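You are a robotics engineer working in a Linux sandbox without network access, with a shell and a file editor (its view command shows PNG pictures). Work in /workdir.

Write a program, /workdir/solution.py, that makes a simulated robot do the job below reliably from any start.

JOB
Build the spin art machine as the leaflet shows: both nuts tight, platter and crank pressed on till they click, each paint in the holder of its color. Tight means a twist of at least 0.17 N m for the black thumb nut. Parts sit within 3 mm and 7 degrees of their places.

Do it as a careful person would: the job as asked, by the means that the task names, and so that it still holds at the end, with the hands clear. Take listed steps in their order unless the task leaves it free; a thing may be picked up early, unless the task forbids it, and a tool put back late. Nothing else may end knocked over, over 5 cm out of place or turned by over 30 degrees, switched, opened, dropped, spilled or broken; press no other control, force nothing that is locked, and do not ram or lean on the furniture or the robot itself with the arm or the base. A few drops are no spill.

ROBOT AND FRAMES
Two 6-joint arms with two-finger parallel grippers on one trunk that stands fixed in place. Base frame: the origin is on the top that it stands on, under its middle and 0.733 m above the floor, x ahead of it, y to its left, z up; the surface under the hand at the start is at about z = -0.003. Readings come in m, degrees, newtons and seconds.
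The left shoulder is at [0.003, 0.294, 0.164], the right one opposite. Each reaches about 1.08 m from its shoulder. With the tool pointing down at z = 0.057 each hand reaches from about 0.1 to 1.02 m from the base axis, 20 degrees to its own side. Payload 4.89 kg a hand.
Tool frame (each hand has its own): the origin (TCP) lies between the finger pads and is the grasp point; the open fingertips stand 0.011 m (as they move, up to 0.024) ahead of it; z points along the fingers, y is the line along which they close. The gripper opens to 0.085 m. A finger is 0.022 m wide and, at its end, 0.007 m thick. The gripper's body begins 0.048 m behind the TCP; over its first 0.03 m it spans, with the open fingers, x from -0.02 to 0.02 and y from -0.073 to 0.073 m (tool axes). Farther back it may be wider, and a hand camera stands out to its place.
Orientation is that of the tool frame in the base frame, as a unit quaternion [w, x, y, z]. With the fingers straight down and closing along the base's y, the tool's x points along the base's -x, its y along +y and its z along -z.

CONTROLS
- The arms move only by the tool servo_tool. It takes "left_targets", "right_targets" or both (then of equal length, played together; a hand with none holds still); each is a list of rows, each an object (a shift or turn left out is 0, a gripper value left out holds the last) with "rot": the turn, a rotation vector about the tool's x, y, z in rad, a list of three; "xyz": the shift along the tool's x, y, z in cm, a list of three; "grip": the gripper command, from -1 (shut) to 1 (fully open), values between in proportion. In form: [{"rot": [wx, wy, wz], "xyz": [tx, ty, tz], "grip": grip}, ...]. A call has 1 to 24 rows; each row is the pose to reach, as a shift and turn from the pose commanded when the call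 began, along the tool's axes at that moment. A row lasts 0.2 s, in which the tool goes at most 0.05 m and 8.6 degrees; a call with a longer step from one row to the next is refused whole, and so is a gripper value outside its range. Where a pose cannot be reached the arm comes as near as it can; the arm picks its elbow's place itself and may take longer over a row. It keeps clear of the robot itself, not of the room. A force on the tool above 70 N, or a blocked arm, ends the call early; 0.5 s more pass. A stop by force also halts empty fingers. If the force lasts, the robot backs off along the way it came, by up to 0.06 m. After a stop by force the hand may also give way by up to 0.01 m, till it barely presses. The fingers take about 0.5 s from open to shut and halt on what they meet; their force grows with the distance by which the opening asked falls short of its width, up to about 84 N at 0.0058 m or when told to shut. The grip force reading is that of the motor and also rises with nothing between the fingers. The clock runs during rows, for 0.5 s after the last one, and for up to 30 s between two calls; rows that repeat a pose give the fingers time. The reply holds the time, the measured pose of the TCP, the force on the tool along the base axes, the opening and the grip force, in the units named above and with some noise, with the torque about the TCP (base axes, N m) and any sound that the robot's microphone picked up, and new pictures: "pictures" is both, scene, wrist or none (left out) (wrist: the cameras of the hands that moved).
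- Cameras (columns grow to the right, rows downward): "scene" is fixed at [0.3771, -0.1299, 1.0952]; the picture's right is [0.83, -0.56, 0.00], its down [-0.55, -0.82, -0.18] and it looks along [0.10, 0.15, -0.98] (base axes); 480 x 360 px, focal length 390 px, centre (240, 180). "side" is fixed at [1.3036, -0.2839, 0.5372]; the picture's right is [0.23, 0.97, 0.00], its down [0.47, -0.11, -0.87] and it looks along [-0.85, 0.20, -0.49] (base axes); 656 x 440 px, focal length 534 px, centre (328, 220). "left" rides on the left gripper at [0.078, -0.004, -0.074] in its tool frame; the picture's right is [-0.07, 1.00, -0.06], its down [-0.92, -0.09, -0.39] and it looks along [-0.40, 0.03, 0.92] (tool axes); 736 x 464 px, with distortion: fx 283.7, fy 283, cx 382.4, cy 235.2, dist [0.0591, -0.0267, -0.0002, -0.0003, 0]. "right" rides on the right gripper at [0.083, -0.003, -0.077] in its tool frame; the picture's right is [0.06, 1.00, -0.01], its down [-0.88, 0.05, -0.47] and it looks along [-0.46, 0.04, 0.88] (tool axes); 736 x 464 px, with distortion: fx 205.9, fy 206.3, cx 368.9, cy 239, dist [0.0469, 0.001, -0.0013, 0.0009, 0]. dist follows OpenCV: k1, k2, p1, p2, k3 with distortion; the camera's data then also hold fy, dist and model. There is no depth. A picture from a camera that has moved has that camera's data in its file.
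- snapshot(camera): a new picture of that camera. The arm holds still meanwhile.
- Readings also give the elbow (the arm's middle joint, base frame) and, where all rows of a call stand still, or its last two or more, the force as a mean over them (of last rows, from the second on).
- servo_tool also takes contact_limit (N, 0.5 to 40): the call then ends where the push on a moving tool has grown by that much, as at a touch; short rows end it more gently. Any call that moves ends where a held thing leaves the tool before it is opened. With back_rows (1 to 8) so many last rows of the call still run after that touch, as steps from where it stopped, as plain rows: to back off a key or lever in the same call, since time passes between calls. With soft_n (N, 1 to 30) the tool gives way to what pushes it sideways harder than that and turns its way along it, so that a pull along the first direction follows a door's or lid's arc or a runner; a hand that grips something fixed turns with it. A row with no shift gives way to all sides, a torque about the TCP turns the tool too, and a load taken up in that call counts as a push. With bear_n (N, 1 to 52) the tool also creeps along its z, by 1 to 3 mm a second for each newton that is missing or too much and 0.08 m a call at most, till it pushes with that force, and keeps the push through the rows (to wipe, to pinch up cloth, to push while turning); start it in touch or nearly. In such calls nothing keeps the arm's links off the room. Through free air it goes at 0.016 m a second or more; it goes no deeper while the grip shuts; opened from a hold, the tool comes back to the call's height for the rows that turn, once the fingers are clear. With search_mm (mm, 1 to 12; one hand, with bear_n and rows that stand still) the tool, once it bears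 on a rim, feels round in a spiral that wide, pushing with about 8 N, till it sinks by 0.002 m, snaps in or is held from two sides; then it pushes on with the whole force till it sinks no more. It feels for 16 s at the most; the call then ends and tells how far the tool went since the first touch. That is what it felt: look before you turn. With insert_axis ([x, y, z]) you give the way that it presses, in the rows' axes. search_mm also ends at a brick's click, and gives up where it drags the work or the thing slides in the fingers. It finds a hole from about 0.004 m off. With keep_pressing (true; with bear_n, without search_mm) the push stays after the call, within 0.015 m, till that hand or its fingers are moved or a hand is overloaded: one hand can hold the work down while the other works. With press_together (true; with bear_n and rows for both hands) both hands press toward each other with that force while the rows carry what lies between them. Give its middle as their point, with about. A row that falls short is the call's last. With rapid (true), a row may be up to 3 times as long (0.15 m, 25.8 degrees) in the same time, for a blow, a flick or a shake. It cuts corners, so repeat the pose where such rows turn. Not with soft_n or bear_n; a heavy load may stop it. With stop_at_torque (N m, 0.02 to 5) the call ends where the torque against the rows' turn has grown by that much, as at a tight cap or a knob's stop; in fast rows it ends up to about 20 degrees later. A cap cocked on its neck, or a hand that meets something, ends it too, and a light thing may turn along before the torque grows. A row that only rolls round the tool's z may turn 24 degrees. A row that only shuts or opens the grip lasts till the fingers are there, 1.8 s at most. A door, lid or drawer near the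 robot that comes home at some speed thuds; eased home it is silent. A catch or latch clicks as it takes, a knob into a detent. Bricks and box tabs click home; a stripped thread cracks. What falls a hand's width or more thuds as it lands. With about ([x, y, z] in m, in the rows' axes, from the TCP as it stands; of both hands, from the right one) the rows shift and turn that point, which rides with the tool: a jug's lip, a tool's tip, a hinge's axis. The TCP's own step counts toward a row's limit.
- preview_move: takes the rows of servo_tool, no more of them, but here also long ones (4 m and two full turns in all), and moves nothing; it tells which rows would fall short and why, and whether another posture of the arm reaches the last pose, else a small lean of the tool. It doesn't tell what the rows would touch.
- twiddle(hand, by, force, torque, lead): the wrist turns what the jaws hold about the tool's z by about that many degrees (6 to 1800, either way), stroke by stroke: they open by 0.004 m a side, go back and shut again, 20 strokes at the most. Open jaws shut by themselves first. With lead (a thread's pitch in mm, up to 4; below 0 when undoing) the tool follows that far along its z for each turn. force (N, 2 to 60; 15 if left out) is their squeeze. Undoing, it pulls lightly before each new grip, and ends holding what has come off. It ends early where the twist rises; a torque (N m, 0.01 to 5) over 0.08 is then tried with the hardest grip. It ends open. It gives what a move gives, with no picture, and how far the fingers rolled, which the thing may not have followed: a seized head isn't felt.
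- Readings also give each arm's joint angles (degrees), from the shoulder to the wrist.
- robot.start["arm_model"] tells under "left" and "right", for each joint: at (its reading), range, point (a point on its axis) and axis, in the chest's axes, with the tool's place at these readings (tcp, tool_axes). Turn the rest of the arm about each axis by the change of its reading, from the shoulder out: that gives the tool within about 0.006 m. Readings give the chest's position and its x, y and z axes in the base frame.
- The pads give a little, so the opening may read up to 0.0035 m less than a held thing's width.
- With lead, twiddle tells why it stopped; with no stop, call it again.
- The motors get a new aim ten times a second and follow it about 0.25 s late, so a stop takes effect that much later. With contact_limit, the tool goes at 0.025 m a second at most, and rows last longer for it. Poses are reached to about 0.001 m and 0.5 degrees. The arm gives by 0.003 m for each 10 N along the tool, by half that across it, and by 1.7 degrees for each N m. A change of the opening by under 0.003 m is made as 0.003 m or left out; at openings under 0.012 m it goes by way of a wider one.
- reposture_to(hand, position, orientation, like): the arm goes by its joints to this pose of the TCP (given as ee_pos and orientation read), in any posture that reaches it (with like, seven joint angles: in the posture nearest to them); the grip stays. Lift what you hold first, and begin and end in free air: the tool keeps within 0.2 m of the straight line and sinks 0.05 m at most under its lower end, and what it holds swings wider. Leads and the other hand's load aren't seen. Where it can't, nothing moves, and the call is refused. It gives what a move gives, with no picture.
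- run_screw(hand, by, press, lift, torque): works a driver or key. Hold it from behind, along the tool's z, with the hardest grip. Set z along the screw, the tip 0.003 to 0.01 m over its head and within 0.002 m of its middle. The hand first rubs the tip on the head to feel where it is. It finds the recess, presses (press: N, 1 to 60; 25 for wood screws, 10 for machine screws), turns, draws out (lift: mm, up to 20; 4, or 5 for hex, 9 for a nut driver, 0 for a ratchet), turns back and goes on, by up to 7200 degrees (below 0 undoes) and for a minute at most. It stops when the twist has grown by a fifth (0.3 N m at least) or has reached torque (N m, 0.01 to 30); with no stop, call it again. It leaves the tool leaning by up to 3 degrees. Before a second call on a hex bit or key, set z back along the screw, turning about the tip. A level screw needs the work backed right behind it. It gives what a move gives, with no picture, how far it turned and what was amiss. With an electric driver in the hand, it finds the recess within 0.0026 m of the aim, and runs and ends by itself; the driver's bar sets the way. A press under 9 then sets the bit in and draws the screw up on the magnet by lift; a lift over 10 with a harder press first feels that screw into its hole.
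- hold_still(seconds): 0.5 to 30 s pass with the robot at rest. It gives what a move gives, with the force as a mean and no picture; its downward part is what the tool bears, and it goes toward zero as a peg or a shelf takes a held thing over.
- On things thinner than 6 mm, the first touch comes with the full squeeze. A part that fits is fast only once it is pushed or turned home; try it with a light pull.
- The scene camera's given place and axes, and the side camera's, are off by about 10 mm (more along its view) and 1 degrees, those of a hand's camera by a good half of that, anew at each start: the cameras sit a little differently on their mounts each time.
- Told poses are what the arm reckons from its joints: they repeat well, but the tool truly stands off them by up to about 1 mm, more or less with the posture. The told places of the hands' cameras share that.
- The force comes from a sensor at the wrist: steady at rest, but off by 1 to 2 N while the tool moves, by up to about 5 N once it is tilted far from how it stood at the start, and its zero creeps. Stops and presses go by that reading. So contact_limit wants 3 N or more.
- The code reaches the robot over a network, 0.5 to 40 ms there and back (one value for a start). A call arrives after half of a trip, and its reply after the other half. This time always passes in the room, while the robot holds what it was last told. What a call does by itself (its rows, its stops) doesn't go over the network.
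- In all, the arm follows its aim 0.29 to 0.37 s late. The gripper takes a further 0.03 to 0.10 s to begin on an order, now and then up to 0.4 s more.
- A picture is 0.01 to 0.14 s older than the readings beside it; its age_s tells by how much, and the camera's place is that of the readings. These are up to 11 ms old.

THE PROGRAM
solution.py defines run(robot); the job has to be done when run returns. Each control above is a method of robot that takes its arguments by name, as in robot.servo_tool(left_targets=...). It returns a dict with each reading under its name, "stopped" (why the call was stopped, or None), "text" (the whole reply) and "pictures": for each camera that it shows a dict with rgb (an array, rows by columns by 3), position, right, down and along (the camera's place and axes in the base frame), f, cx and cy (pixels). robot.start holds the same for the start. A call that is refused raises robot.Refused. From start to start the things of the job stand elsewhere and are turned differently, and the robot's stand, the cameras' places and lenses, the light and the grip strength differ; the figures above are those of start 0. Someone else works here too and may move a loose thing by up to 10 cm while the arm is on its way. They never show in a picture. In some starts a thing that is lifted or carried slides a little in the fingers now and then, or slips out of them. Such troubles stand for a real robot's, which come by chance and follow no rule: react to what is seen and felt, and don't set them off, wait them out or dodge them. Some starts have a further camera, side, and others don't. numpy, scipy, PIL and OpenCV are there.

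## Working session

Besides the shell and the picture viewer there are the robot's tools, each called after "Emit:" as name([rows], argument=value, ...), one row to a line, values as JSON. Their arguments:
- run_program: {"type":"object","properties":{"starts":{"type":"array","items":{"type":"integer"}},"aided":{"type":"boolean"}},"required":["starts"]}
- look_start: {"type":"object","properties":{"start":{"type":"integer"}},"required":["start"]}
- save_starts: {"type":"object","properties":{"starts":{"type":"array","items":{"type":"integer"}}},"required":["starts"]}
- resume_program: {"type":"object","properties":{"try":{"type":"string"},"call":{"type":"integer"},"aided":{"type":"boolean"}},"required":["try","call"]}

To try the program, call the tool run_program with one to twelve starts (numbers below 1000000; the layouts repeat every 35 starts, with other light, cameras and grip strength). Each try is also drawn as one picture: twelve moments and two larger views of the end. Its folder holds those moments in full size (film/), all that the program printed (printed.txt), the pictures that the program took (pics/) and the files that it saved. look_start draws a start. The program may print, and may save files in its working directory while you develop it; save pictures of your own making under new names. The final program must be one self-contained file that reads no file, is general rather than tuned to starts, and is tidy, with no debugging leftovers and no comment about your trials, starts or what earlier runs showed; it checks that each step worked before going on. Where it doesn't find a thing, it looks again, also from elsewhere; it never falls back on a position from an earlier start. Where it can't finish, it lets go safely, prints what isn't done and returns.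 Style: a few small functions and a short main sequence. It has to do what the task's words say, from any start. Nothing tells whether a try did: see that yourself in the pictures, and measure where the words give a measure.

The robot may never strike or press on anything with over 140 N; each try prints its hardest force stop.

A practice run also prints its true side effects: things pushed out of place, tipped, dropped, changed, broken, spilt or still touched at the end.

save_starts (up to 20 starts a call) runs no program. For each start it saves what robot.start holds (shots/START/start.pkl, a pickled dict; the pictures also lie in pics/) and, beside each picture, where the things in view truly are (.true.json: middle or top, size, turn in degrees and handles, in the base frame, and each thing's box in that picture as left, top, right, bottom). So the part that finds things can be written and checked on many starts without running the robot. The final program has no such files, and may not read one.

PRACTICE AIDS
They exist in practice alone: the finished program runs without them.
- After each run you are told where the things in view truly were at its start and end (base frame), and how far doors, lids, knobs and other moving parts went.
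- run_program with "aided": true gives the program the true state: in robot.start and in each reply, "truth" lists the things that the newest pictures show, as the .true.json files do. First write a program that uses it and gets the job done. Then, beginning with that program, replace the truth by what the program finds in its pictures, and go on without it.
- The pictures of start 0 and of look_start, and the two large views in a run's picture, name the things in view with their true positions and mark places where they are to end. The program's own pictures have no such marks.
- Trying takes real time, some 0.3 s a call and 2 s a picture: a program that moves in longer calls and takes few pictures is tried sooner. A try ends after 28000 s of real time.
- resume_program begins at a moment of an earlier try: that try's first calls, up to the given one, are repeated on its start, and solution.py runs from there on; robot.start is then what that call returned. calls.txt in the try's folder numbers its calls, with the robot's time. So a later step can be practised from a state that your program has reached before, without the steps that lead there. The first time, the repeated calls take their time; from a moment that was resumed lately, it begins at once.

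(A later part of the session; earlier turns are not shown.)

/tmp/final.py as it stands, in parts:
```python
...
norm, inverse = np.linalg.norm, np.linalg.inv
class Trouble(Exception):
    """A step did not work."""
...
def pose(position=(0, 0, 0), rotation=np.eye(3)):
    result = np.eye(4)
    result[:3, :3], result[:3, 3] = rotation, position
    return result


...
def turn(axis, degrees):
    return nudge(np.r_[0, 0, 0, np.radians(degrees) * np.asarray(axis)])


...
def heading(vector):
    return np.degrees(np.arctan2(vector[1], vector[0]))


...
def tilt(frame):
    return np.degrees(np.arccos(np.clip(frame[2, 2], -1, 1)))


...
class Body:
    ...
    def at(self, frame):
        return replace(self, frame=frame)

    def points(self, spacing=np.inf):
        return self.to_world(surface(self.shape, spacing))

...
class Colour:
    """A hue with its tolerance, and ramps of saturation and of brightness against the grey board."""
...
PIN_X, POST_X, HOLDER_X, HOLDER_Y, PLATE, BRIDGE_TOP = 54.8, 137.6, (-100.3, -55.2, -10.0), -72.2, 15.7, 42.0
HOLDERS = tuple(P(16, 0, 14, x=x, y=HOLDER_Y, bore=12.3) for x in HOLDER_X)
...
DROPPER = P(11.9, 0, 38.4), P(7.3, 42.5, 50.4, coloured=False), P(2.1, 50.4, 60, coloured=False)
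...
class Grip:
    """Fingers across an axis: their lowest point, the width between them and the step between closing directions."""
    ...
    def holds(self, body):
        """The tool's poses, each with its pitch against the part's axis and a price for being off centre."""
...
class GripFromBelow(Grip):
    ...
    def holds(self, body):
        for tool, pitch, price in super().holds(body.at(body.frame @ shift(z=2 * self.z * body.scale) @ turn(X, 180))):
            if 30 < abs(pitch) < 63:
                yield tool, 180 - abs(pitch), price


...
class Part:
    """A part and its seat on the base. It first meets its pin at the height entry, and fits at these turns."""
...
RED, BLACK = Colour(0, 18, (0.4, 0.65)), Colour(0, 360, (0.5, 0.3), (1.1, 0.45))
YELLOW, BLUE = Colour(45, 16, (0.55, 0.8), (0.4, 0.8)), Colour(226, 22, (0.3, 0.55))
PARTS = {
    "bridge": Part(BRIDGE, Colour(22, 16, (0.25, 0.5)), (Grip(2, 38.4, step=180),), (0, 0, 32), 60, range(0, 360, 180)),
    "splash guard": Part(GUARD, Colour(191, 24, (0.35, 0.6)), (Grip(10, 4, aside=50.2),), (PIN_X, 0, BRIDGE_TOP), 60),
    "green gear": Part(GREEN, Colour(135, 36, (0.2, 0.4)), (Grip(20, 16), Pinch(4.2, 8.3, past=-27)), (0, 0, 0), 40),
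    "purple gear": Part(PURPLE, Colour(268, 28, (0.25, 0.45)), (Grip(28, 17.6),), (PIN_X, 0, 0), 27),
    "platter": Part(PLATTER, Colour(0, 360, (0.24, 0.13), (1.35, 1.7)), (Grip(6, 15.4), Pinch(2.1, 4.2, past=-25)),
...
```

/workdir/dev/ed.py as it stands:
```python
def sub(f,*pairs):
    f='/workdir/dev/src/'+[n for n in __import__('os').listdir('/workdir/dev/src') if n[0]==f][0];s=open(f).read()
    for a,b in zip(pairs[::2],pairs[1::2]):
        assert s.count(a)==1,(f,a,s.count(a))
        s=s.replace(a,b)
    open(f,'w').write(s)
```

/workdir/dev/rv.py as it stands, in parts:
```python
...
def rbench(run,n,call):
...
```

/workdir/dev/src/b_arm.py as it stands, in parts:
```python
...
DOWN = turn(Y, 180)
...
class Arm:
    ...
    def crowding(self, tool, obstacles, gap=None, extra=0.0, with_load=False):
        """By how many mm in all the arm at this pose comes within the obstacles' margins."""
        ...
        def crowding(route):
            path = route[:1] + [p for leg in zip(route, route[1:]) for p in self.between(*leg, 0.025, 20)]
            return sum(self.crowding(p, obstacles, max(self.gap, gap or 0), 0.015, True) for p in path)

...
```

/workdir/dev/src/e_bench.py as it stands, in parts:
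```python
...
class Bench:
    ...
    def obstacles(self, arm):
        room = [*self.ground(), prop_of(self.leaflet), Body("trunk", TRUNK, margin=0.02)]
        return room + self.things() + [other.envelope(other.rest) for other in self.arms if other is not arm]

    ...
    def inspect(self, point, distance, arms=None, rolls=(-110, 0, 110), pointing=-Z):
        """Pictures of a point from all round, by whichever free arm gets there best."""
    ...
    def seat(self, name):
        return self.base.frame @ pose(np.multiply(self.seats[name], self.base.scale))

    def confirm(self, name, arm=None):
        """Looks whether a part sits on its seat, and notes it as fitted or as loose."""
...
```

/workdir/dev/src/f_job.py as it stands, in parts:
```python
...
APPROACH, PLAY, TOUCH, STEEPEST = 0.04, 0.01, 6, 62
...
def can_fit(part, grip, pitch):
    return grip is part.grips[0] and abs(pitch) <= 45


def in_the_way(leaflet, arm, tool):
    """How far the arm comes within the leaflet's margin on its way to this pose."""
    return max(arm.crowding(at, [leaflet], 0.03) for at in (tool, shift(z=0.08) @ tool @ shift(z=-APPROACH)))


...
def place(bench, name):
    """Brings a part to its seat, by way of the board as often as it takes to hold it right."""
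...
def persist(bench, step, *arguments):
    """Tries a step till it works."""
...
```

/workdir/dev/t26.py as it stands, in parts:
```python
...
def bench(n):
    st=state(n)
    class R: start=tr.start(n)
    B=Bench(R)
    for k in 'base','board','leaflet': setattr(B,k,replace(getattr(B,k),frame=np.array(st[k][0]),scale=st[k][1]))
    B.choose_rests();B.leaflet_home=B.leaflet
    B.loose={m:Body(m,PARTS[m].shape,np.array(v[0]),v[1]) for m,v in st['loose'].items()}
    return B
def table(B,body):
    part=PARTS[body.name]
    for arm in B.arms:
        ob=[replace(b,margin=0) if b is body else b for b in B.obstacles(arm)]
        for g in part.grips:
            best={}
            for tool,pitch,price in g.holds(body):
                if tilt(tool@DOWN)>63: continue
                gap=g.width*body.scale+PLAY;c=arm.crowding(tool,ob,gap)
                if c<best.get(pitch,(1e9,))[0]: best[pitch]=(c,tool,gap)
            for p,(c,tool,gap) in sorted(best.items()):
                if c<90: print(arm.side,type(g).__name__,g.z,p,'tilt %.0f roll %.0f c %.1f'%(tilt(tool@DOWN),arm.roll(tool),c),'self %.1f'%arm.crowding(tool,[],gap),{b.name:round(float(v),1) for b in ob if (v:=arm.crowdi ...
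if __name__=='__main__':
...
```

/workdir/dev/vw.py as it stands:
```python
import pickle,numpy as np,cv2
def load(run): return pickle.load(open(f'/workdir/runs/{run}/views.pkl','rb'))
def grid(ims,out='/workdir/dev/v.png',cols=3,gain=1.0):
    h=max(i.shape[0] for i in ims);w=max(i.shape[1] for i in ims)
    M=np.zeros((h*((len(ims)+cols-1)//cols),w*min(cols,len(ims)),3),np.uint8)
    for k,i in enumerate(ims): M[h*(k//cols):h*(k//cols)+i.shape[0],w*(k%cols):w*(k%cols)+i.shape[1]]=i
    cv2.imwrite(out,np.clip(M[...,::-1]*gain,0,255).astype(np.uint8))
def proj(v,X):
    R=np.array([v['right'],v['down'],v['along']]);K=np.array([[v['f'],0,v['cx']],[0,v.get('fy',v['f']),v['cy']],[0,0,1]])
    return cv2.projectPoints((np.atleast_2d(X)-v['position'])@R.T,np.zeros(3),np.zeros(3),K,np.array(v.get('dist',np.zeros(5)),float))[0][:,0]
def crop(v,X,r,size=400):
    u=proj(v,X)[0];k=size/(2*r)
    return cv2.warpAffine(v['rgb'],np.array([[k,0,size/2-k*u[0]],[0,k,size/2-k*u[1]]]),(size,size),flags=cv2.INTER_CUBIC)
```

```bash
cd /workdir/runs; grep -A60 "===== red paint" 017_start118/log.txt | cut -c1-170 | head -70
```

```text
 495 1118 ===== red paint
 495 1118 inspect [0.41  0.318 0.005] left cost 4 dist 0.11 [-0. -0. -1.]
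 503 1132   seek red paint [0.412 0.318] 0.60 (array([0.4107, 0.3177, 0.035 ]), 0)
 503 1132 grasp red paint at [0.4107 0.3177 0.0054] tilt 0 left cost 4.3 pitch 0 tooltilt 0 gripz 18 crowd 0.0 leaf 0
 505 1135   before grasp 0.57 [-0.   0.1  0. ] [o073]
 506 1138   short by -0.3 None
 507 1140   gap 23.7 of 23.5 17.2 [ 0.3 -0.1  1. ]
 511 1149 TROUBLE something slipped out of the left hand
 513 1152 inspect [ 0.56  -0.152  0.005] right cost 6 dist 0.11 [-0. -0. -1.]
 522 1168    up 0.00 any 0.01 t87
 522 1168   seek red paint [ 0.504 -0.094] 0.01 (array([ 0.5041, -0.0916,  0.0545]), 87)
 522 1168 inspect [ 0.552 -0.037  0.005] right cost 6 dist 0.30 [-0. -0. -1.]
 531 1184 inspect [ 0.56  -0.337  0.005] right cost 5 dist 0.30 [-0. -0. -1.]
 540 1194 inspect [0.544 0.263 0.005] left cost 5 dist 0.30 [-0. -0. -1.]
 550 1210    up 0.00 any 0.00 t87
 550 1210   seek red paint [ 0.556 -0.186] 0.00 None
 550 1210    up 0.14 any 0.61 t88
 550 1210   seek yellow paint [0.356 0.082] 0.61 (array([0.3457, 0.0811, 0.0051]), 88)
 550 1210   seek blue paint [0.636 0.354] 0.66 (array([0.6371, 0.3559, 0.035 ]), 0)
 550 1210 inspect [ 0.507 -0.02   0.005] right cost 6 dist 0.30 [-0. -0. -1.]
 561 1231 inspect [ 0.515 -0.32   0.005] right cost 5 dist 0.30 [-0. -0. -1.]
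 570 1242 inspect [0.499 0.28  0.005] left cost 5 dist 0.30 [-0. -0. -1.]
 580 1258    up 0.00 any 0.00 t85
 580 1258   seek red paint [ 0.56 -0.19] 0.00 None
 580 1258    up 0.17 any 0.59 t86
 580 1258   seek yellow paint [0.352 0.082] 0.59 (array([0.3451, 0.0812, 0.0043]), 86)
 580 1258   seek blue paint [0.636 0.354] 0.62 (array([0.637 , 0.356 , 0.0351]), 0)
 580 1258 inspect [ 0.523 -0.075  0.005] right cost 6 dist 0.30 [-0. -0. -1.]
 590 1276 inspect [ 0.531 -0.375  0.005] right cost 5 dist 0.30 [-0. -0. -1.]
 599 1286 inspect [0.515 0.225 0.005] left cost 5 dist 0.30 [-0. -0. -1.]
 609 1303    up 0.00 any 0.00 t92
 609 1303   seek red paint [ 0.56  -0.186] 0.00 None
 609 1303    up 0.12 any 0.61 t88
 609 1303   seek yellow paint [0.352 0.078] 0.61 (array([0.3464, 0.0806, 0.0061]), 88)
 609 1303   seek blue paint [0.636 0.354] 0.64 (array([0.6374, 0.3561, 0.0347]), 0)
 609 1303 inspect [ 0.534 -0.101  0.005] right cost 6 dist 0.30 [-0. -0. -1.]
 619 1321 inspect [ 0.543 -0.4    0.005] right cost 5 dist 0.30 [-0. -0. -1.]
 628 1332 inspect [0.526 0.199 0.005] left cost 5 dist 0.30 [-0. -0. -1.]
 638 1348    up 0.00 any 0.00 t81
 638 1348   seek red paint [ 0.56  -0.182] 0.00 None
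 638 1348    up 0.14 any 0.62 t89
 638 1348   seek yellow paint [0.356 0.078] 0.62 (array([0.3464, 0.0806, 0.0059]), 89)
 638 1348   seek blue paint [0.636 0.354] 0.63 (array([0.6372, 0.356 , 0.0349]), 0)
 638 1348 inspect [ 0.535 -0.092  0.005] right cost 6 dist 0.30 [-0. -0. -1.]
 648 1366 inspect [ 0.543 -0.392  0.005] right cost 5 dist 0.30 [-0. -0. -1.]
 657 1376 inspect [0.527 0.208 0.005] left cost 5 dist 0.30 [-0. -0. -1.]
 667 1393    up 0.00 any 0.00 t92
 667 1393   seek red paint [ 0.56  -0.186] 0.00 None
 667 1393    up 0.14 any 0.62 t88
 667 1393   seek yellow paint [0.356 0.082] 0.62 (array([0.3464, 0.0808, 0.006 ]), 88)
 667 1393   seek blue paint [0.636 0.354] 0.66 (array([0.6372, 0.3562, 0.0349]), 0)
 667 1393 TROUBLE the red paint is not to be found
 667 1393 inspect [ 0.587 -0.098  0.005] right cost 6 dist 0.30 [-0. -0. -1.]
 678 1414 inspect [ 0.595 -0.398  0.005] right cost 5 dist 0.30 [-0. -0. -1.]
 687 1424 inspect [0.578 0.202 0.005] left cost 6 dist 0.30 [-0. -0. -1.]
 697 1440    up 0.00 any 0.00 t81
 697 1440   seek red paint [ 0.556 -0.186] 0.00 None
 697 1440    up 0.14 any 0.59 t88
 697 1440   seek yellow paint [0.356 0.078] 0.59 (array([0.3465, 0.0808, 0.0056]), 88)
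 697 1440   seek blue paint [0.636 0.354] 0.62 (array([0.6369, 0.3559, 0.0351]), 0)
 697 1440 inspect [ 0.554 -0.09   0.005] right cost 6 dist 0.30 [-0. -0. -1.]
```

```bash
cd /workdir/runs; sed -n 538,564p 017_start124/calls.txt | cut -c1-260; cat ../dev/ov.py; cd ../dev; python ov.py 17:124:76 ; grep -h -B4 -A6 "slipped\|has slid" ../runs/017_start124/log.txt | cut -c1-160 | head -60
```

```text
538 1392.6 s snapshot
539 1396.0 s servo_tool
540 1397.5 s servo_tool
541 1399.2 s servo_tool
542 1400.9 s servo_tool
543 1405.6 s servo_tool
544 1407.0 s servo_tool
545 1409.1 s servo_tool
546 1413.7 s servo_tool
547 1417.4 s servo_tool
548 1419.5 s servo_tool
549 1419.6 s snapshot
550 1421.9 s servo_tool
551 1421.9 s snapshot
552 1424.2 s servo_tool
553 1424.3 s snapshot
554 1432.5 s servo_tool
555 1437.5 s servo_tool
556 1437.5 s snapshot
557 1440.7 s servo_tool
558 1442.2 s servo_tool
559 1444.1 s servo_tool
560 1445.4 s servo_tool
561 1446.7 s servo_tool
562 1448.8 s servo_tool
563 1453.7 s servo_tool
564 1457.5 s servo_tool
import sys,cv2,numpy as np
# ov.py run:start:n[:cx,cy,r] ...
ims=[]
for a in sys.argv[1:]:
    p=a.split(':');im=cv2.imread('/workdir/runs/%s_start%s/o%03d.jpg'%(p[0].zfill(3),p[1],int(p[2])))
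    if len(p)>3:
        cx,cy,r=map(int,p[3].split(','));im=cv2.getRectSubPix(im,(int(2*r*1.586),2*r),(cx,cy))
    im=cv2.resize(im,(552,348),interpolation=cv2.INTER_AREA);cv2.putText(im,a,(4,14),0,0.45,(0,255,255),1);ims.append(im[...,::-1])
from vw import grid
grid(ims,cols=3 if len(ims)>4 else 2)
 125  218 grasp green gear at [0.1453 0.1871 0.006 ] tilt 0 left cost 4.4 pitch -12 tooltilt 12 gripz 20 crowd 0.0 leaf 0
 127  223   before grasp 0.72 [-0.  -0.1  0. ] [o008]
 128  226   short by 0.2 None
 129  228   gap 14.8 of 14.9 41.7 [-0.9  0.1  0.1]
 130  229 TROUBLE something slipped out of the left hand
 132  232 inspect [0.145 0.187 0.006] left cost 5 dist 0.12 [-0.24 -0.   -0.97]
 139  241   seek green gear [0.148 0.186] 0.75 (array([0.1442, 0.1866, 0.0205]), 0)
 139  241 grasp green gear at [0.1448 0.1866 0.0063] tilt 0 left cost 4.4 pitch -12 tooltilt 12 gripz 20 crowd 0.0 leaf 0
 144  254   before grasp 0.74 [-0.  -0.3  0. ] [o009]
 145  258   short by -0.2 None
 146  259   gap 14.0 of 14.9 41.9 [-0.7  1.   0.4]
--
 284  702 grasp second nut at [0.4139 0.1837 0.0042] tilt 91 left cost 11.1 pitch -35 tooltilt 56 gripz 2.5 crowd 0.0 leaf 0
 287  712   before grasp 0.70 [ 0.2 -0.1  0. ] [o038]
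 288  716   short by 0.7 None
 289  717   gap 24.2 of 23.1 41.7 [-1.6  1.1  1.1]
 291  721 TROUBLE something slipped out of the left hand
 293  724 inspect [0.402 0.006 0.006] left cost 5 dist 0.10 [-0. -0. -1.]
 300  732   seek second nut [0.396 0.05 ] 0.60 (array([0.3922, 0.0476, 0.013 ]), 0)
 300  732 inspect [0.392 0.048 0.006] left cost 5 dist 0.11 [-0. -0. -1.]
 307  740   seek second nut [0.388 0.054] 0.63 (array([0.392 , 0.0476, 0.0132]), 0)
 307  740 grasp second nut at [0.392  0.0476 0.006 ] tilt 0 left cost 8.1 pitch 24 tooltilt 24 gripz 2.5 crowd 0.0 leaf 0
 309  752   before grasp 0.64 [ 0.1 -0.   0. ] [o039]
--
 470 1242   gap 14.8 of 14.3 41.3 [-0.8  1.2  1.6]
 478 1262   base moved [-0.5  0.1  0. ] 0.46 deg sup 0.75 [o065]
 478 1262   load 0.35 gap 14.4 41.3 [o066]
 478 1262   slid? 0.76 [2.  0.2 7.1] aside 5.7 tip 0.1
 478 1262 TROUBLE the platter has slid in the fingers
 479 1266 set down platter [ 0.597 -0.313  0.006] cost -9.3 tilt 0 tooltilt 12
 482 1275   at -0.6 [-1.7  1.2 -0.1]
 484 1278 inspect [ 0.597 -0.313  0.006] left cost 12 dist 0.12 [-0.12 -0.21 -0.97]
 491 1286   seek platter [ 0.604 -0.314] 0.75 (array([ 0.5974, -0.3129,  0.017 ]), 0)
 491 1286 grasp platter at [ 0.5974 -0.3129  0.0052] tilt 0 left cost 11.0 pitch -12 tooltilt 12 gripz 6 crowd 0.0 leaf 0
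 494 1298   before grasp 0.68 [0.1 0.2 0. ] [o067]
--
 533 1380 grasp red paint at [0.2065 0.2724 0.0056] tilt 0 left cost 3.6 pitch -12 tooltilt 12 gripz 18 crowd 0.0 leaf 0
 538 1393   before grasp 0.64 [-0.1  0.   0. ] [o075]
 539 1396   short by 0.1 None
 540 1398   gap 22.2 of 22.2 20.1 [-0.8  0.   0.3]
 543 1406 TROUBLE something slipped out of the left hand
 545 1409 inspect [ 0.43  -0.022  0.006] right cost 5 dist 0.11 [-0. -0. -1.]
 553 1424    up 0.16 any 0.51 t60
 553 1424   seek red paint [0.408 0.006] 0.51 (array([ 0.4055, -0.005 ,  0.0241]), 60)
 553 1424 grasp red paint at [0.4134 0.0132 0.0143] tilt 60 left cost 9.7 pitch 45 tooltilt 15 gripz 18 crowd 0.0 leaf 0
 556 1438   before grasp 0.25 [ 0.4 -0.8  0. ] [o076]
 557 1441   short by -0.4 None
 558 1442   gap 22.2 of 22.2 20.1 [-0.4  0.4 -0.6]
 560 1445 TROUBLE something slipped out of the left hand
 562 1449     heard thud
 562 1449 inspect [ 0.406 -0.005  0.006] right cost 5 dist 0.11 [-0. -0. -1.]
 570 1464    up 0.00 any 0.01 t38
 570 1464   seek red paint [ 0.42  -0.146] 0.01 (array([ 0.4218, -0.1589,  0.0644]), 38)
 570 1464    up 0.00 any 0.03 t125
 570 1464   seek red paint [ 0.316 -0.054] 0.03 (array([ 0.3073, -0.0719,  0.0774]), 125)
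```

View /workdir/runs/017_start124/o076.jpg

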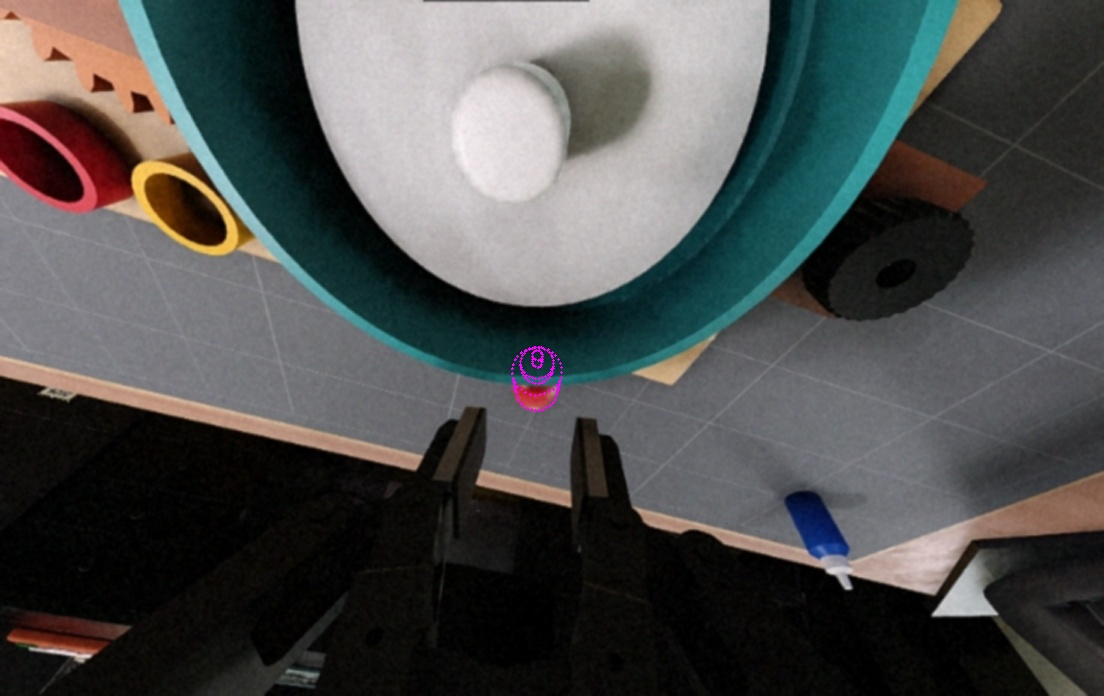

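```bash
cd /workdir/runs; awk '/===== purple/,/===== green/' 017_start108/log.txt | grep -v "inspect\|   up " | cut -c1-150 | head -70
```

```text
  89  123 ===== purple gear
  97  167   seek purple gear [ 0.36 -0.35] 0.74 (array([ 0.3457, -0.3476,  0.0074]), 101)
  97  167 grasp purple gear at [ 0.372  -0.3459  0.0083] tilt 101 right cost 27.8 pitch -110 tooltilt 17 gripz 28 crowd 0.0 leaf 10
 100  179   before grasp 0.67 [-0.2 -0.3  0. ] [o001]
 101  182   short by 0.2 None
 102  183   gap 17.1 of 17.0 38.3 [-0.8 -0.3  0.7]
 103  185 set down purple gear [0.586 0.214 0.018] cost 24.2 tilt 90 tooltilt 20
 107  197   at 1.2 [0.3 0.6 1.1]
 118  218   seek purple gear [0.596 0.202] 0.46 (array([0.5947, 0.1879, 0.02  ]), 102)
 118  218 grasp purple gear at [0.5904 0.2125 0.0213] tilt 102 left cost 27.9 pitch -90 tooltilt 12 gripz 28 crowd 0.0 leaf 0
 120  227   before grasp 0.46 [-0.1 -0.4  0. ] [o002]
 121  230   short by -0.8 None
 122  232   gap 17.1 of 17.0 38.6 [ 0.8  0.5 -0.1]
 123  234 set down purple gear [0.675 0.244 0.019] cost 21.2 tilt 90 tooltilt 0
 125  239   at 0.7 [ 0.5 -0.3  1.3]
 134  249   seek purple gear [0.672 0.23 ] 0.48 (array([0.6732, 0.214 , 0.02  ]), 103)
 134  249 grasp purple gear at [0.6724 0.2408 0.0214] tilt 103 left cost 28.5 pitch -90 tooltilt 13 gripz 28 crowd 0.0 leaf 0
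 137  263   before grasp 0.42 [-0.  0.  0.] [o003]
 138  266   short by 0.3 None
 139  268   gap 17.1 of 17.0 39.3 [0.7 0.3 0.9]
 140  269 set down purple gear [0.656 0.256 0.018] cost 22.0 tilt 90 tooltilt 1
 142  274   at 1.5 [0.  0.2 1.3]
 151  284   seek purple gear [0.66  0.242] 0.48 (array([0.658 , 0.2261, 0.0194]), 102)
 151  284 grasp purple gear at [0.659  0.2529 0.0211] tilt 102 left cost 28.4 pitch 90 tooltilt 12 gripz 28 crowd 0.0 leaf 0
 153  293   before grasp 0.53 [-0.1  0.3  0. ] [o004]
 154  296   short by -0.1 None
 155  297   gap 17.1 of 17.0 38.9 [0.5 1.  0.4]
 156  299 set down purple gear [0.662 0.255 0.02 ] cost 21.8 tilt 90 tooltilt 1
 158  304   at -0.2 [-0.6  0.5  1.7]
 167  314   seek purple gear [0.66  0.238] 0.51 (array([0.6606, 0.2243, 0.0197]), 103)
 167  314 grasp purple gear at [0.6597 0.2511 0.021 ] tilt 103 left cost 35.4 pitch -90 tooltilt 13 gripz 28 crowd 0.0 leaf 0
 169  323   before grasp 0.49 [ 0.2 -0.2  0. ] [o005]
 170  327   short by -0.2 None
 171  328   gap 17.1 of 17.0 38.2 [0.8 0.2 0.2]
 172  329 set down purple gear [0.664 0.256 0.019] cost 22.0 tilt 90 tooltilt 1
 174  334   at 1.3 [0.3 0.1 0.2]
 176  338 TROUBLE the purple gear cannot be held right
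 185  348   seek purple gear [0.656 0.242] 0.47 (array([0.6568, 0.2264, 0.0193]), 102)
 185  348 grasp purple gear at [0.6555 0.2531 0.0205] tilt 102 left cost 42.9 pitch 110 tooltilt 8 gripz 28 crowd 0.0 leaf 0
 187  356   before grasp 0.45 [ 0.1 -0.   0. ] [o006]
 188  359   short by 0.4 None
 189  360   gap 17.1 of 17.0 38.6 [ 0.5 -0.5  0.2]
 190  362 set down purple gear [0.658 0.257 0.02 ] cost 21.9 tilt 90 tooltilt 20
 192  367   at -0.4 [-0.2 -0.1  0.2]
 201  378   seek purple gear [0.656 0.238] 0.47 (array([0.6557, 0.2254, 0.0196]), 103)
 201  378 grasp purple gear at [0.6566 0.2523 0.0211] tilt 103 left cost 49.9 pitch 75 tooltilt 28 gripz 28 crowd 0.0 leaf 0
 204  392   before grasp 0.52 [-0.   0.6  0. ] [o007]
 205  395   short by 0.0 None
 206  396   gap 17.1 of 17.0 39.0 [0.7 0.3 0.9]
 207  398 set down purple gear [0.662 0.222 0.007] cost -8.6 tilt 13 tooltilt 62
 211  408   at -1.1 [ 1.7 -1.8  2.5]
 220  420   seek purple gear [0.664 0.222] 0.52 (array([0.6632, 0.222 , 0.0315]), 0)
 220  420 grasp purple gear at [0.6623 0.222  0.0025] tilt 0 left cost 7.4 pitch 0 tooltilt 0 gripz 28 crowd 0.0 leaf 0
 222  430   before grasp 0.51 [0.1 0.1 0. ] [o008]
 223  433   short by -0.6 None
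 224  434   gap 17.1 of 17.0 39.0 [ 0.3 -0.4  0.4]
 228  445   base moved [0.6 0.2 0. ] 0.10 deg sup 0.77 [o009]
 228  445   load 0.42 gap 17.1 39.0 [o010]
 228  445   slid? 0.42 [-2.7  0.2  1.6] aside 1.4 tip 4.9
 230  446   load 0.48 gap 17.1 39.2 [o011]
 230  446   slid? 0.47 [ 0.1  0.1 -0.1] aside 0.1 tip 0.1
 230  446   base moved [-0.3 -0.1  0.1] 0.03 deg sup 0.76 [o012]
 232  453   lowered to -0.1 [-0.5  1.2  4.1] off [ 0.6 -0.7]
 239  463   base moved [0.1 0.3 0.2] 0.03 deg sup 0.65 [o013]
 239  463   confirm 0.57 [ 0.  -0.7 -1.2] [o014]
 239  463 ===== green gear
```

```bash
cd /workdir/runs; awk '/===== second/,/===== splash/' 017_start118/log.txt | grep -v "inspect" | cut -c1-150 | head -32; for s in 114 106; do echo; grep -A12 "slide leaflet" 017_start$s/log.txt | grep "leaflet\|gap\|expected" | cut -c1-150; done
```

```text
 255  561 ===== second nut
 263  576   seek second nut [0.724 0.294] 0.64 (array([0.7258, 0.2932, 0.0014]), 0)
 263  576 grasp second nut at [ 0.7258  0.2932 -0.0063] tilt 0 left cost 12.4 pitch -12 tooltilt 12 gripz 2.5 crowd 0.0 leaf 2
 265  586   before grasp 0.59 [0.  0.1 0. ] [o037]
 266  589   short by 8.9 stopped in row 11 (left hand): the force on the tool changed by as much as was asked; the commanded pose now lies on the row'
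 266  589 TROUBLE the fingers met something on their way to the second nut
 275  600   seek second nut [0.724 0.294] 0.64 (array([0.7256, 0.2932, 0.0015]), 0)
 275  600 grasp second nut at [ 0.7256  0.2932 -0.0063] tilt 0 left cost 12.6 pitch 24 tooltilt 24 gripz 2.5 crowd 0.0 leaf 1
 277  610   before grasp 0.57 [0. 0. 0.] [o038]
 278  612   short by 9.1 stopped in row 11 (left hand): the force on the tool changed by as much as was asked; the commanded pose now lies on the row'
 278  612 TROUBLE the fingers met something on their way to the second nut
 287  624   seek second nut [0.724 0.294] 0.67 (array([0.7256, 0.2932, 0.0014]), 0)
 287  624 grasp second nut at [ 0.7256  0.2932 -0.0063] tilt 0 left cost 13.0 pitch 12 tooltilt 12 gripz 2.5 crowd 0.0 leaf 2
 290  640   before grasp 0.63 [-0.4  0.3  0. ] [o039]
 291  643   short by 0.1 None
 292  644   gap 23.9 of 24.5 60.4 [-0.6 -0.2  1.3]
 295  649   base moved [ 0.1 -0.4 -0.3] 0.49 deg sup 0.83 [o040]
 295  649   load 0.51 gap 23.9 60.9 [o041]
 297  651   load 0.51 gap 23.9 60.5 [o042]
 297  651   base moved [ 0.3 -0.4 -0.2] 0.04 deg sup 0.83 [o043]
 299  654   lowered to 10.9 [-0.4  0.1 -0.3] off [-0.1 -0.2]
 300  659   felt to 5.6 stopped in row 2 (left hand): it sank and bears again, or is held from two sides; the commanded pose is now the measured one o
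 301  661   lowered to 5.6 [-2.6  0.5  0.8] off [-0.5 -0.1]
 308  670   base moved [-0.6 -0.1  0.1] 0.22 deg sup 0.69 [o044]
 308  670   confirm 0.66 [ 0.2 -0.4 -1.5] [o045]
 308  670 reach over left cost 10.5 (-75, 0, 75, 140, -140)
 310  675   base moved [ 0.1 -0.3  0.2] 0.11 deg sup 0.76 [o046]
 312  679   nut stands off 5.54
 315  685 hold right cost -3.3 tilt 0
 320  698   holds with [-3.   0.1 11.8]
 321  762   twiddle 1130.0 7 None sunk 2.0 None [-1.8, 0.4, 11.3]
 323  819   twiddle 641.0 6 the twist at the wrist rose to the torque asked for sunk 0.2 None [-1.3, 0.9, 11.3]

 274  614 slide leaflet right cost 15.5 [ 0.26 -0.1  -0.97  0.3 ] by [ 0.   -0.07  0.  ] 0
 280  650   gap 2.7 [-0.5 -1.8  0.7] [o038]
 282  656   gap 3.3 [1.1 1.6 0.6] None
 294  676 leaflet [ 0.223 -0.005 -0.001] 102.0 0.62
 294  676   expected [ 0.223 -0.008 -0.001] 0.34 [o039]
 306  704   gap 23.7 of 23.8 43.1 [0.4 0.5 0.6]
 557 1265 slide leaflet right cost 15.4 [ 0.26 -0.1  -0.97  0.3 ] by [-0.003  0.069  0.002] 0
 563 1283   gap 2.7 [ 0.1 -1.8  0.5] [o094]
 564 1285   gap 2.7 [-2.1  2.2  3.1] stopped in row 5 (right hand): the force on the tool changed by as much as was asked; the commanded pose now lies
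 576 1306 leaflet [ 0.218  0.004 -0.002] 103.0 0.60
 576 1306   expected [ 0.222  0.002 -0.   ] 0.18 [o095]
 576 1306 TROUBLE the leaflet is not back in its place
 585 1316 leaflet [ 0.218  0.004 -0.002] 103.0 0.58
 585 1316   expected [ 0.218  0.004 -0.002] 0.59 [o096]
 585 1316 slide leaflet right cost 15.2 [ 0.  -0.2 -1.   0.3] by [0.002 0.06  0.002] 1
 590 1332   gap 2.7 [ 0.7 -0.9  0.7] [o097]
 592 1337   gap 3.3 [-0.8 -0.9  0.2] None
 604 1357 leaflet [ 0.215  0.063 -0.002] 103.0 0.58
 604 1357   expected [ 0.222  0.061 -0.002] 0.14 [o098]

 174  305 slide leaflet left cost 15.0 [ 0.   0.2 -1.   0.3] by [0.03 0.1  0.  ] 0
 180  337   gap 2.9 [-1.2 -0.3  0.7] [o016]
 182  346   gap 3.2 [-2.5 -1.8  4.6] None
 194  365 leaflet [ 0.241 -0.004 -0.008] 77.0 0.52
 194  365   expected [ 0.237 -0.003 -0.006] 0.17 [o017]
 205  384   gap 16.5 of 16.3 81.3 [-0.8  0.5  0.4]
 605 1378 slide leaflet left cost 15.3 [ 0.   0.2 -1.   0.3] by [-0.033 -0.099  0.004] 1
 610 1394   gap 2.9 [-1.7 -0.1  3.1] [o094]
 612 1403   gap 3.2 [2.5 2.9 2.1] None
 625 1425 leaflet [ 0.219 -0.106 -0.006] 84.0 0.35
 625 1425   expected [ 0.212 -0.103 -0.005] 0.22 [o095]
 625 1425 TROUBLE the leaflet is not back in its place
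 634 1435 leaflet [ 0.219 -0.106 -0.006] 84.0 0.35
 634 1435   expected [ 0.219 -0.106 -0.006] 0.37 [o096]
 634 1435 slide leaflet right cost 15.0 [ 0.  -0.1 -1.   0.3] by [-0.012  0.     0.001] 6
 639 1449   gap 2.9 [-1.2 -0.6  0.6] [o097]
 640 1452   gap 2.9 [-1.2  0.5  2.2] None
 651 1466 leaflet [ 0.209 -0.104 -0.005] 80.0 0.36
 651 1466   expected [ 0.209 -0.102 -0.005] 0.26 [o098]
```

```bash
cd /workdir/dev; cat t26.py; cat > t33.py <<'E'
from rv import *
b=rbench(17,108,100)
g=b.loose['purple gear']
F=pose([0.6724,0.2408,0.0214])@turn(Z,1.7)@turn(X,103)
g=g.at(F);b.loose['purple gear']=g
print(g.middle,g.points()[:,2].min(),b.board.position,g.scale)
arm=b.arms[0];part=PARTS[g.name]
obs=[replace(o,margin=0) if o is g else o for o in b.obstacles(arm) if o.name!='leaflet']
for grip in part.grips:
  for tool,pitch,price in grip.holds(g):
    if abs(tool[2,1])<0.05 and tilt(tool@DOWN)<63:
        gap=grip.width*g.scale+PLAY
        print(pitch,'%.2f'%price,'tilt %.0f'%tilt(tool@DOWN),'self %.1f'%arm.crowding(tool,[],gap),{o.name:round(arm.crowding(tool,[o],gap)-arm.crowding(tool,[],gap),1) for o in obs if arm.crowding(tool,[o],gap)>arm.crowding(tool,[],gap)})
E
python t33.py | sort -n | tail -32
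```

```text
exec(open('reh.py').read().split("class Fake")[0])
def bench(n):
    st=state(n)
    class R: start=tr.start(n)
    B=Bench(R)
    for k in 'base','board','leaflet': setattr(B,k,replace(getattr(B,k),frame=np.array(st[k][0]),scale=st[k][1]))
    B.choose_rests();B.leaflet_home=B.leaflet
    B.loose={m:Body(m,PARTS[m].shape,np.array(v[0]),v[1]) for m,v in st['loose'].items()}
    return B
def table(B,body):
    part=PARTS[body.name]
    for arm in B.arms:
        ob=[replace(b,margin=0) if b is body else b for b in B.obstacles(arm)]
        for g in part.grips:
            best={}
            for tool,pitch,price in g.holds(body):
                if tilt(tool@DOWN)>63: continue
                gap=g.width*body.scale+PLAY;c=arm.crowding(tool,ob,gap)
                if c<best.get(pitch,(1e9,))[0]: best[pitch]=(c,tool,gap)
            for p,(c,tool,gap) in sorted(best.items()):
                if c<90: print(arm.side,type(g).__name__,g.z,p,'tilt %.0f roll %.0f c %.1f'%(tilt(tool@DOWN),arm.roll(tool),c),'self %.1f'%arm.crowding(tool,[],gap),{b.name:round(float(v),1) for b in ob if (v:=arm.crowding(tool,[b],gap)-arm.crowding(tool,[],gap))>0})
if __name__=='__main__':
    B=bench(int(sys.argv[1]));table(B,B.loose[sys.argv[2]])
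45 0.91 tilt 58 self 0.0 {'work board': np.float64(39.8), 'table': np.float64(27.8), 'bridge': np.float64(5.3)}
45 1.28 tilt 58 self 0.0 {'work board': np.float64(37.8), 'table': np.float64(25.8), 'bridge': np.float64(5.3)}
54 0.16 tilt 49 self 0.0 {'work board': np.float64(24.4), 'table': np.float64(12.4), 'bridge': np.float64(7.2)}
54 0.21 tilt 49 self 0.0 {'work board': np.float64(22.7), 'table': np.float64(10.7), 'bridge': np.float64(8.7)}
54 0.65 tilt 49 self 0.0 {'work board': np.float64(20.7), 'table': np.float64(8.7), 'bridge': np.float64(6.7)}
54 1.09 tilt 49 self 0.0 {'work board': np.float64(18.7), 'table': np.float64(6.7), 'bridge': np.float64(5.0)}
54 1.46 tilt 49 self 0.0 {'work board': np.float64(17.0), 'table': np.float64(5.0), 'bridge': np.float64(6.2)}
62 0.00 tilt 41 self 0.0 {'work board': np.float64(3.8), 'bridge': np.float64(5.6)}
62 0.38 tilt 41 self 0.0 {'work board': np.float64(2.4), 'bridge': np.float64(4.5)}
62 0.81 tilt 41 self 0.0 {'work board': np.float64(0.8), 'bridge': np.float64(5.2)}
62 1.25 tilt 41 self 0.0 {'bridge': np.float64(6.8)}
62 1.62 tilt 41 self 0.0 {'bridge': np.float64(8.2)}
75 0.00 tilt 28 self 0.0 {'work board': np.float64(1.6)}
75 0.38 tilt 28 self 0.0 {'work board': np.float64(2.4)}
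75 0.44 tilt 28 self 0.0 {'work board': np.float64(0.8)}
75 0.88 tilt 28 self 0.0 {}
75 1.25 tilt 28 self 0.0 {}
90 0.00 tilt 13 self 0.0 {}
90 0.38 tilt 13 self 0.0 {}
90 0.44 tilt 13 self 0.0 {}
90 0.88 tilt 13 self 0.0 {}
90 1.25 tilt 13 self 0.0 {}
110 0.00 tilt 7 self 0.0 {}
110 0.38 tilt 7 self 0.0 {}
110 0.44 tilt 7 self 0.0 {}
110 0.88 tilt 7 self 0.0 {}
110 1.25 tilt 7 self 0.0 {}
135 0.00 tilt 32 self 0.0 {}
135 0.38 tilt 32 self 0.0 {}
135 0.44 tilt 32 self 0.0 {}
135 0.88 tilt 32 self 0.0 {}
135 1.25 tilt 32 self 0.0 {'work board': np.float64(1.8)}
```

```bash
cd /workdir/dev; python - <<'E'
from ed import sub
sub('a','''    """A step did not work."""
''','''    """A step did not work."""


class Hopeless(Exception):
    """A step is not worth another try."""
''')
sub('e','''        covers += [replace(self.base, shape=HOLDERS)] * (part.colour in (RED, YELLOW, BLUE, BLACK))
''','''        covers += [replace(self.base, shape=(replace(HOLDERS[0], x=self.seats[paint][0]),))
                   for paint in PAINTS if part.colour in (PARTS[paint].colour, BLACK)]
''','''        for name in (name for name in PARTS if "paint" in name):
''','''        for name in PAINTS:
''','''        for attempt in range(6):
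            if name not in self.loose:
                middle''','''        for attempt in range(9):
            if name not in self.loose:
                middle''','''spot, 0.15, 1 + attempt // 3)''','''spot, 0.15, 1 + (attempt > 2))''',
'''+ 0.01 * attempt)''','''+ 0.01 * (attempt % 5))''',
'''        raise Trouble(f"the {name} is not to be found")''','''        raise Hopeless(f"the {name} is not to be found")''',
'''    def confirm(self, name, arm=None):
        """Looks whether a part sits on its seat, and notes it as fitted or as loose."""
        body = self.loose.pop(name, None) or self.fitted.pop(name).at(self.seat(name))
        views = self.inspect(body.middle, 0.11 + 0.4 * np.ptp(body.points(), axis=0).max(), arm and [arm], (-70, 70))
        yaw = heading((inverse(self.base.frame) @ body.frame)[:3, 0])
        self.loose[name] = body
''','''    def confirm(self, name, arm=None):
        """Looks whether a part that was last at or over its seat sits on it, and notes it as fitted or as loose."""
        if name in self.fitted:
            self.loose[name] = self.fitted[name].at(self.base.frame @ self.fitted.pop(name).frame)
        if name not in self.loose or norm((self.loose[name].frame - self.seat(name))[:2, 3]) > 0.03:
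            return False
        yaw = heading((inverse(self.base.frame) @ self.loose[name].frame)[:3, 0])
        body = self.loose[name] = self.loose[name].at(self.seat(name) @ turn(Z, yaw))
        views = self.inspect(body.middle, 0.11 + 0.4 * np.ptp(body.points(), axis=0).max(), arm and [arm], (-70, 70))
''','''            raise Trouble(f"the {name} is not on its seat")
        self.fitted[name] = self.loose.pop(name).at(inverse(self.base.frame) @ ideal.frame)
        self.tried_holds = []
''','''            return False
        self.fitted[name] = self.loose.pop(name).at(inverse(self.base.frame) @ ideal.frame)
        self.tried_holds = []
        return True
''')
sub('d','''YELLOW, BLUE = Colour(45, 16, (0.55, 0.8), (0.4, 0.8)), Colour(226, 22, (0.3, 0.55))
''','''YELLOW, BLUE = Colour(45, 16, (0.55, 0.8), (0.4, 0.8)), Colour(226, 22, (0.3, 0.55))
PAINTS = {"red paint": RED, "yellow paint": YELLOW, "blue paint": BLUE}
''','''    **{f"{name} paint": Part(DROPPER, colour, (Grip(18, 23.8),), (x, HOLDER_Y, 0), 15, soft=True)
       for name, colour, x in zip(("red", "yellow", "blue"), (RED, YELLOW, BLUE), HOLDER_X)},
''','''    **{name: Part(DROPPER, PAINTS[name], (Grip(18, 23.8),), (x, HOLDER_Y, 0), 15, soft=True)
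       for name, x in zip(PAINTS, HOLDER_X)},
''')
sub('e','(PARTS[paint].colour, BLACK)','(PAINTS[paint], BLACK)','tints = [PARTS[name].colour(view) * view.clear for view in views]\n            rims','tints = [PAINTS[name](view) * view.clear for view in views]\n            rims')
sub('f','''            price += (bench.regrip_price - 1) * (not can_fit(part, grip, pitch)) + 12 * (not -40 < pitch < 63)
''','''            price += (bench.regrip_price - 1) * (not can_fit(part, grip, pitch))
            price += 9 * (not -40 < pitch < 63) + 5 * (not -40 < pitch < 76)
''','''        price += leaflet_price * in_the_way(bench.leaflet, arm, tool)
''','''        price += leaflet_price * in_the_way(bench.leaflet, arm, tool)
        price += 0.5 * arm.crowding(tool, [b for b in obstacles[arm] if b.margin], gap, extra=0.003)
''','''min(20, arm.crowding(again, obstacles))''','''min(30, arm.crowding(again, obstacles, extra=0.015))''',
'''            return bench.confirm(name, arm)
''','''            if not bench.confirm(name, arm):
                raise Trouble(f"the {name} is not on its seat")
            return
''','''    if name in bench.fitted:
        bench.confirm(name)
    else:
        place(bench, name)
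''','''    if not bench.confirm(name):
        place(bench, name)
''','raise Trouble("too many mishaps")','raise Hopeless("too many mishaps")','''        except Trouble:
            yield chore''','''        except Hopeless:
            yield chore''','''    except Trouble:
        with suppress(Trouble):
            persist(bench, back_off)
''','''    except Hopeless as reason:
        print(f"Giving up: {reason}")
        with suppress(Hopeless):
            persist(bench, back_off)
''')
E
cat reh.py; cat rh
```

```text
# kinematic rehearsal: python reh.py layouts [v]
exec(open('off.py').read())
import os,inspect as insp,traceback
def state(n):
    for d in sorted(glob.glob('/workdir/runs/*_start*'),reverse=True):
        if int(d.split('start')[1])%35==n:
            f=sorted(glob.glob(d+'/state*.txt'),key=lambda f:int(f.split('state')[1][:-4]))
            if f:
                st=eval(open(f[0]).read())
                if len(st['loose'])>=11: return st
    if os.path.exists('cal/bench%d.pkl'%n):
        base,board,leaf,loose,_=pickle.load(open('cal/bench%d.pkl'%n,'rb'));pk=lambda o:(o.frame,o.scale)
        return dict(base=pk(base),board=pk(board),leaflet=pk(leaf),loose={k:pk(v) for k,v in loose.items()})
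def why(self,tool):
    ahead, inward, link = self.directions(tool[:3, 3], tool[:3, 2])
    wrist, offset = tool[:3, 3] - HAND_LENGTH * tool[:3, 2] - self.hub, SIDE_OFFSET * inward
    end = wrist - WRIST_LINK * link - offset
    span = norm(end)
    return 'span %.3f wr %.2f in %.2f roll %.0f at %s'%(span,norm(wrist[:2]),inward@tool[:3,2],self.roll(tool),tool[:3,3].round(2))
class Fake:
    class Refused(Exception): pass
    def __init__(s,n): s.start=tr.start(n);s.q=dict(s.start,stopped=None,text='');s.t=0;s.notes=[];s.B=None
    def put(s,side,p): s.q[side+'_ee_pos']=p[:3,3].copy();s.q[side+'_orientation']=np.roll(Rotation.from_matrix(p[:3,:3]).as_quat(),1)
    def servo_tool(s,**k):
        side=[x for x in('left','right') if x+'_targets' in k][0];a=[a for a in s.B.arms if a.side==side][0];t0=a.tool;rows=k[side+'_targets'];s.t+=.2*len(rows)+.5
        fs=[f.function for f in insp.stack(0)][2:];fs=[f for f in fs if f not in('follow','move','persist','assemble','run','<module>','place','go','send','<lambda>','rehearse')]
        if 'grip' in rows[-1]:
            g=(rows[-1]['grip']+1)/2*WIDE;f=0
            if fs[:2]==['set_gap','pick']: g=[x for x in insp.stack(0) if x.function=='pick'][0].frame.f_locals['width'];f=50
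            if fs[:2]==['set_gap','slide_leaflet']: g,f=.003,50
            s.q[side+'_finger_gap'],s.q[side+'_gripper_force']=g,f
        o=[x for x in s.B.arms if x is not a][0];ol=o.links(o.tool)[0];W={}
        for r in rows[::-1][::2][::-1]:
            p=t0@nudge(np.r_[np.array(r.get('xyz',[0,0,0]))/100,r.get('rot',[0,0,0])]);L,strain=a.links(p)
            if strain>.015: W['REACH']=why(a,p)
            H=hand_model(p,a.gap).points(14);Pn=np.r_[L,H];R=np.r_[LINK_RADII-.004*(np.arange(96)<16),np.zeros(len(H))]
            for b in s.B.things()+s.B.ground()+[Body('trunk',TRUNK),hand_model(o.tool,o.gap)]:
                if b.name=='leaflet' and fs[0] in('slide_leaflet','release','set_gap') and 'slide_leaflet' in fs: continue
                if b.name not in('leaflet','trunk','hand') and 'travel' not in fs and 'spin' not in fs: d=b.distance(L)-LINK_RADII
                elif not replace(b,margin=.008).intrusion(Pn,R): continue
                else: d=b.distance(Pn)-R
                if d.min()<(.006 if b.name in('leaflet','trunk','hand') else .001): W[b.name]=min(W.get(b.name,(9,0)),(round(d.min()/MM),int(min(6,d.argmin()//16))))
            if ol is not None:
                d=(norm(Pn[::3,None]-ol[::2],axis=2)-R[::3,None]-LINK_RADII[::2]).min()
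                if d<.015: W['arm']=min(W.get('arm',(99,0)),(round(d/MM),0))
        if W: s.notes.append('%s %s %s %s'%(s.step,side[0],'<'.join(fs),W))
        s.put(side,p);s.q['stopped']='touch' if fs[0]=='hold_base' and 'contact_limit' in k else None;s.q['heard']='snap' if 'bear_n' in k else None
        return dict(s.q)
    def twiddle(s,**k): s.t+=150;return dict(s.q,stopped='torque asked')
class V0:
    def __init__(s,a): s.arm=a
Arm.look=lambda a:V0(a);fit=lambda b,*a,**k:b;presence=lambda *a:1;check_load=lambda v:None;Bench.track_base=lambda b,v:True
V0.without=lambda s,b:s
def _seek(b,name,*a): b.loose[name]=b.true
_loc=Bench.locate
def locate(b,name):
    o=b.loose.get(name) or Body(name,PARTS[name].shape,pose(b.board.point(300,0)),b.base.scale);b.loose[name]=o
    if 3<tilt(o.frame)<31 and b.moved.get(name): o=levelled(o);o=o.at(shift(z=b.board.position[2]-o.position[2])@o.frame)
    b.true=o;b.moved[name]=1;return _loc(b,name)
Bench.moved={};Bench.seek=_seek;Bench.locate=locate;Bench.find_leaflet=lambda b,v:b.choose_rests()
_touch=touch
def touch(b,a,t): _touch(b,a,t);return BRIDGE_TOP+NUT[0].z1
def rehearse(n,verbose):
    global hook,log,scan,fit_base,support,print
    st=state(n)
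    if not st: return
    F=Fake(n);Bench.moved={};F.step='survey';out=[];t0=time.time()
    def log(*a,**k):
        l=' '.join(map(str,a))
        if l.startswith('====='): F.step=a[1].replace(' ','')[:7]
        c=__import__('re').search(r'cost (-?[\d.]+|inf)',l);lim=dict(inspect=32,grasp=36,set=26,slide=0,sweep=0,make=0,reach=22,hold=8).get(l.split()[0],99)
        if c and (float(c[1])>lim or verbose) or 'TROUBLE' in l: F.notes.append(F.step+' '+l)
    def know(B):
        B.look_from_above()
        for k in 'base','board','leaflet': setattr(B,k,replace(getattr(B,k),frame=np.array(st[k][0]),scale=st[k][1]))
        B.choose_rests();B.leaflet_home=B.leaflet
        for a in B.arms: B.calibrate(a,[])
        B.look_over_ends(B.base.point(y=-20)+0.04*unit(B.base.position))
        B.loose={m:Body(m,PARTS[m].shape,np.array(v[0]),v[1]) for m,v in st['loose'].items()}
    def hook(r,B,todo):
        F.B=B;B.leaflet=replace(B.leaflet,frame=np.array(st['leaflet'][0]));B.base=B.base.at(np.array(st['base'][0]));know(B)
    fit_base=lambda b,*a:b;support=lambda *a:1;import builtins;print=lambda *a:out.append(a[0])
    try: run(F)
    except Exception: out.append(traceback.format_exc()[-300:])
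    print=builtins.print;print('##',n,out[-1],'%.0f s robot, %.0f cpu'%(F.t,time.time()-t0));seen=set()
    for l in F.notes:
        if l[:25] not in seen or verbose: seen.add(l[:25]);print('  ',' '.join(l.replace("'",'').split())[:200],flush=True)
    sys.stdout.flush()
if __name__=='__main__':
    for n in eval(sys.argv[1]): rehearse(n,len(sys.argv)>2)
export OMP_NUM_THREADS=1 OPENBLAS_NUM_THREADS=1
python reh.py "list($1)[0::2]" $2 > o0 2>&1 &
python reh.py "list($1)[1::2]" $2 > o1 2>&1; wait; cat o0 o1
```

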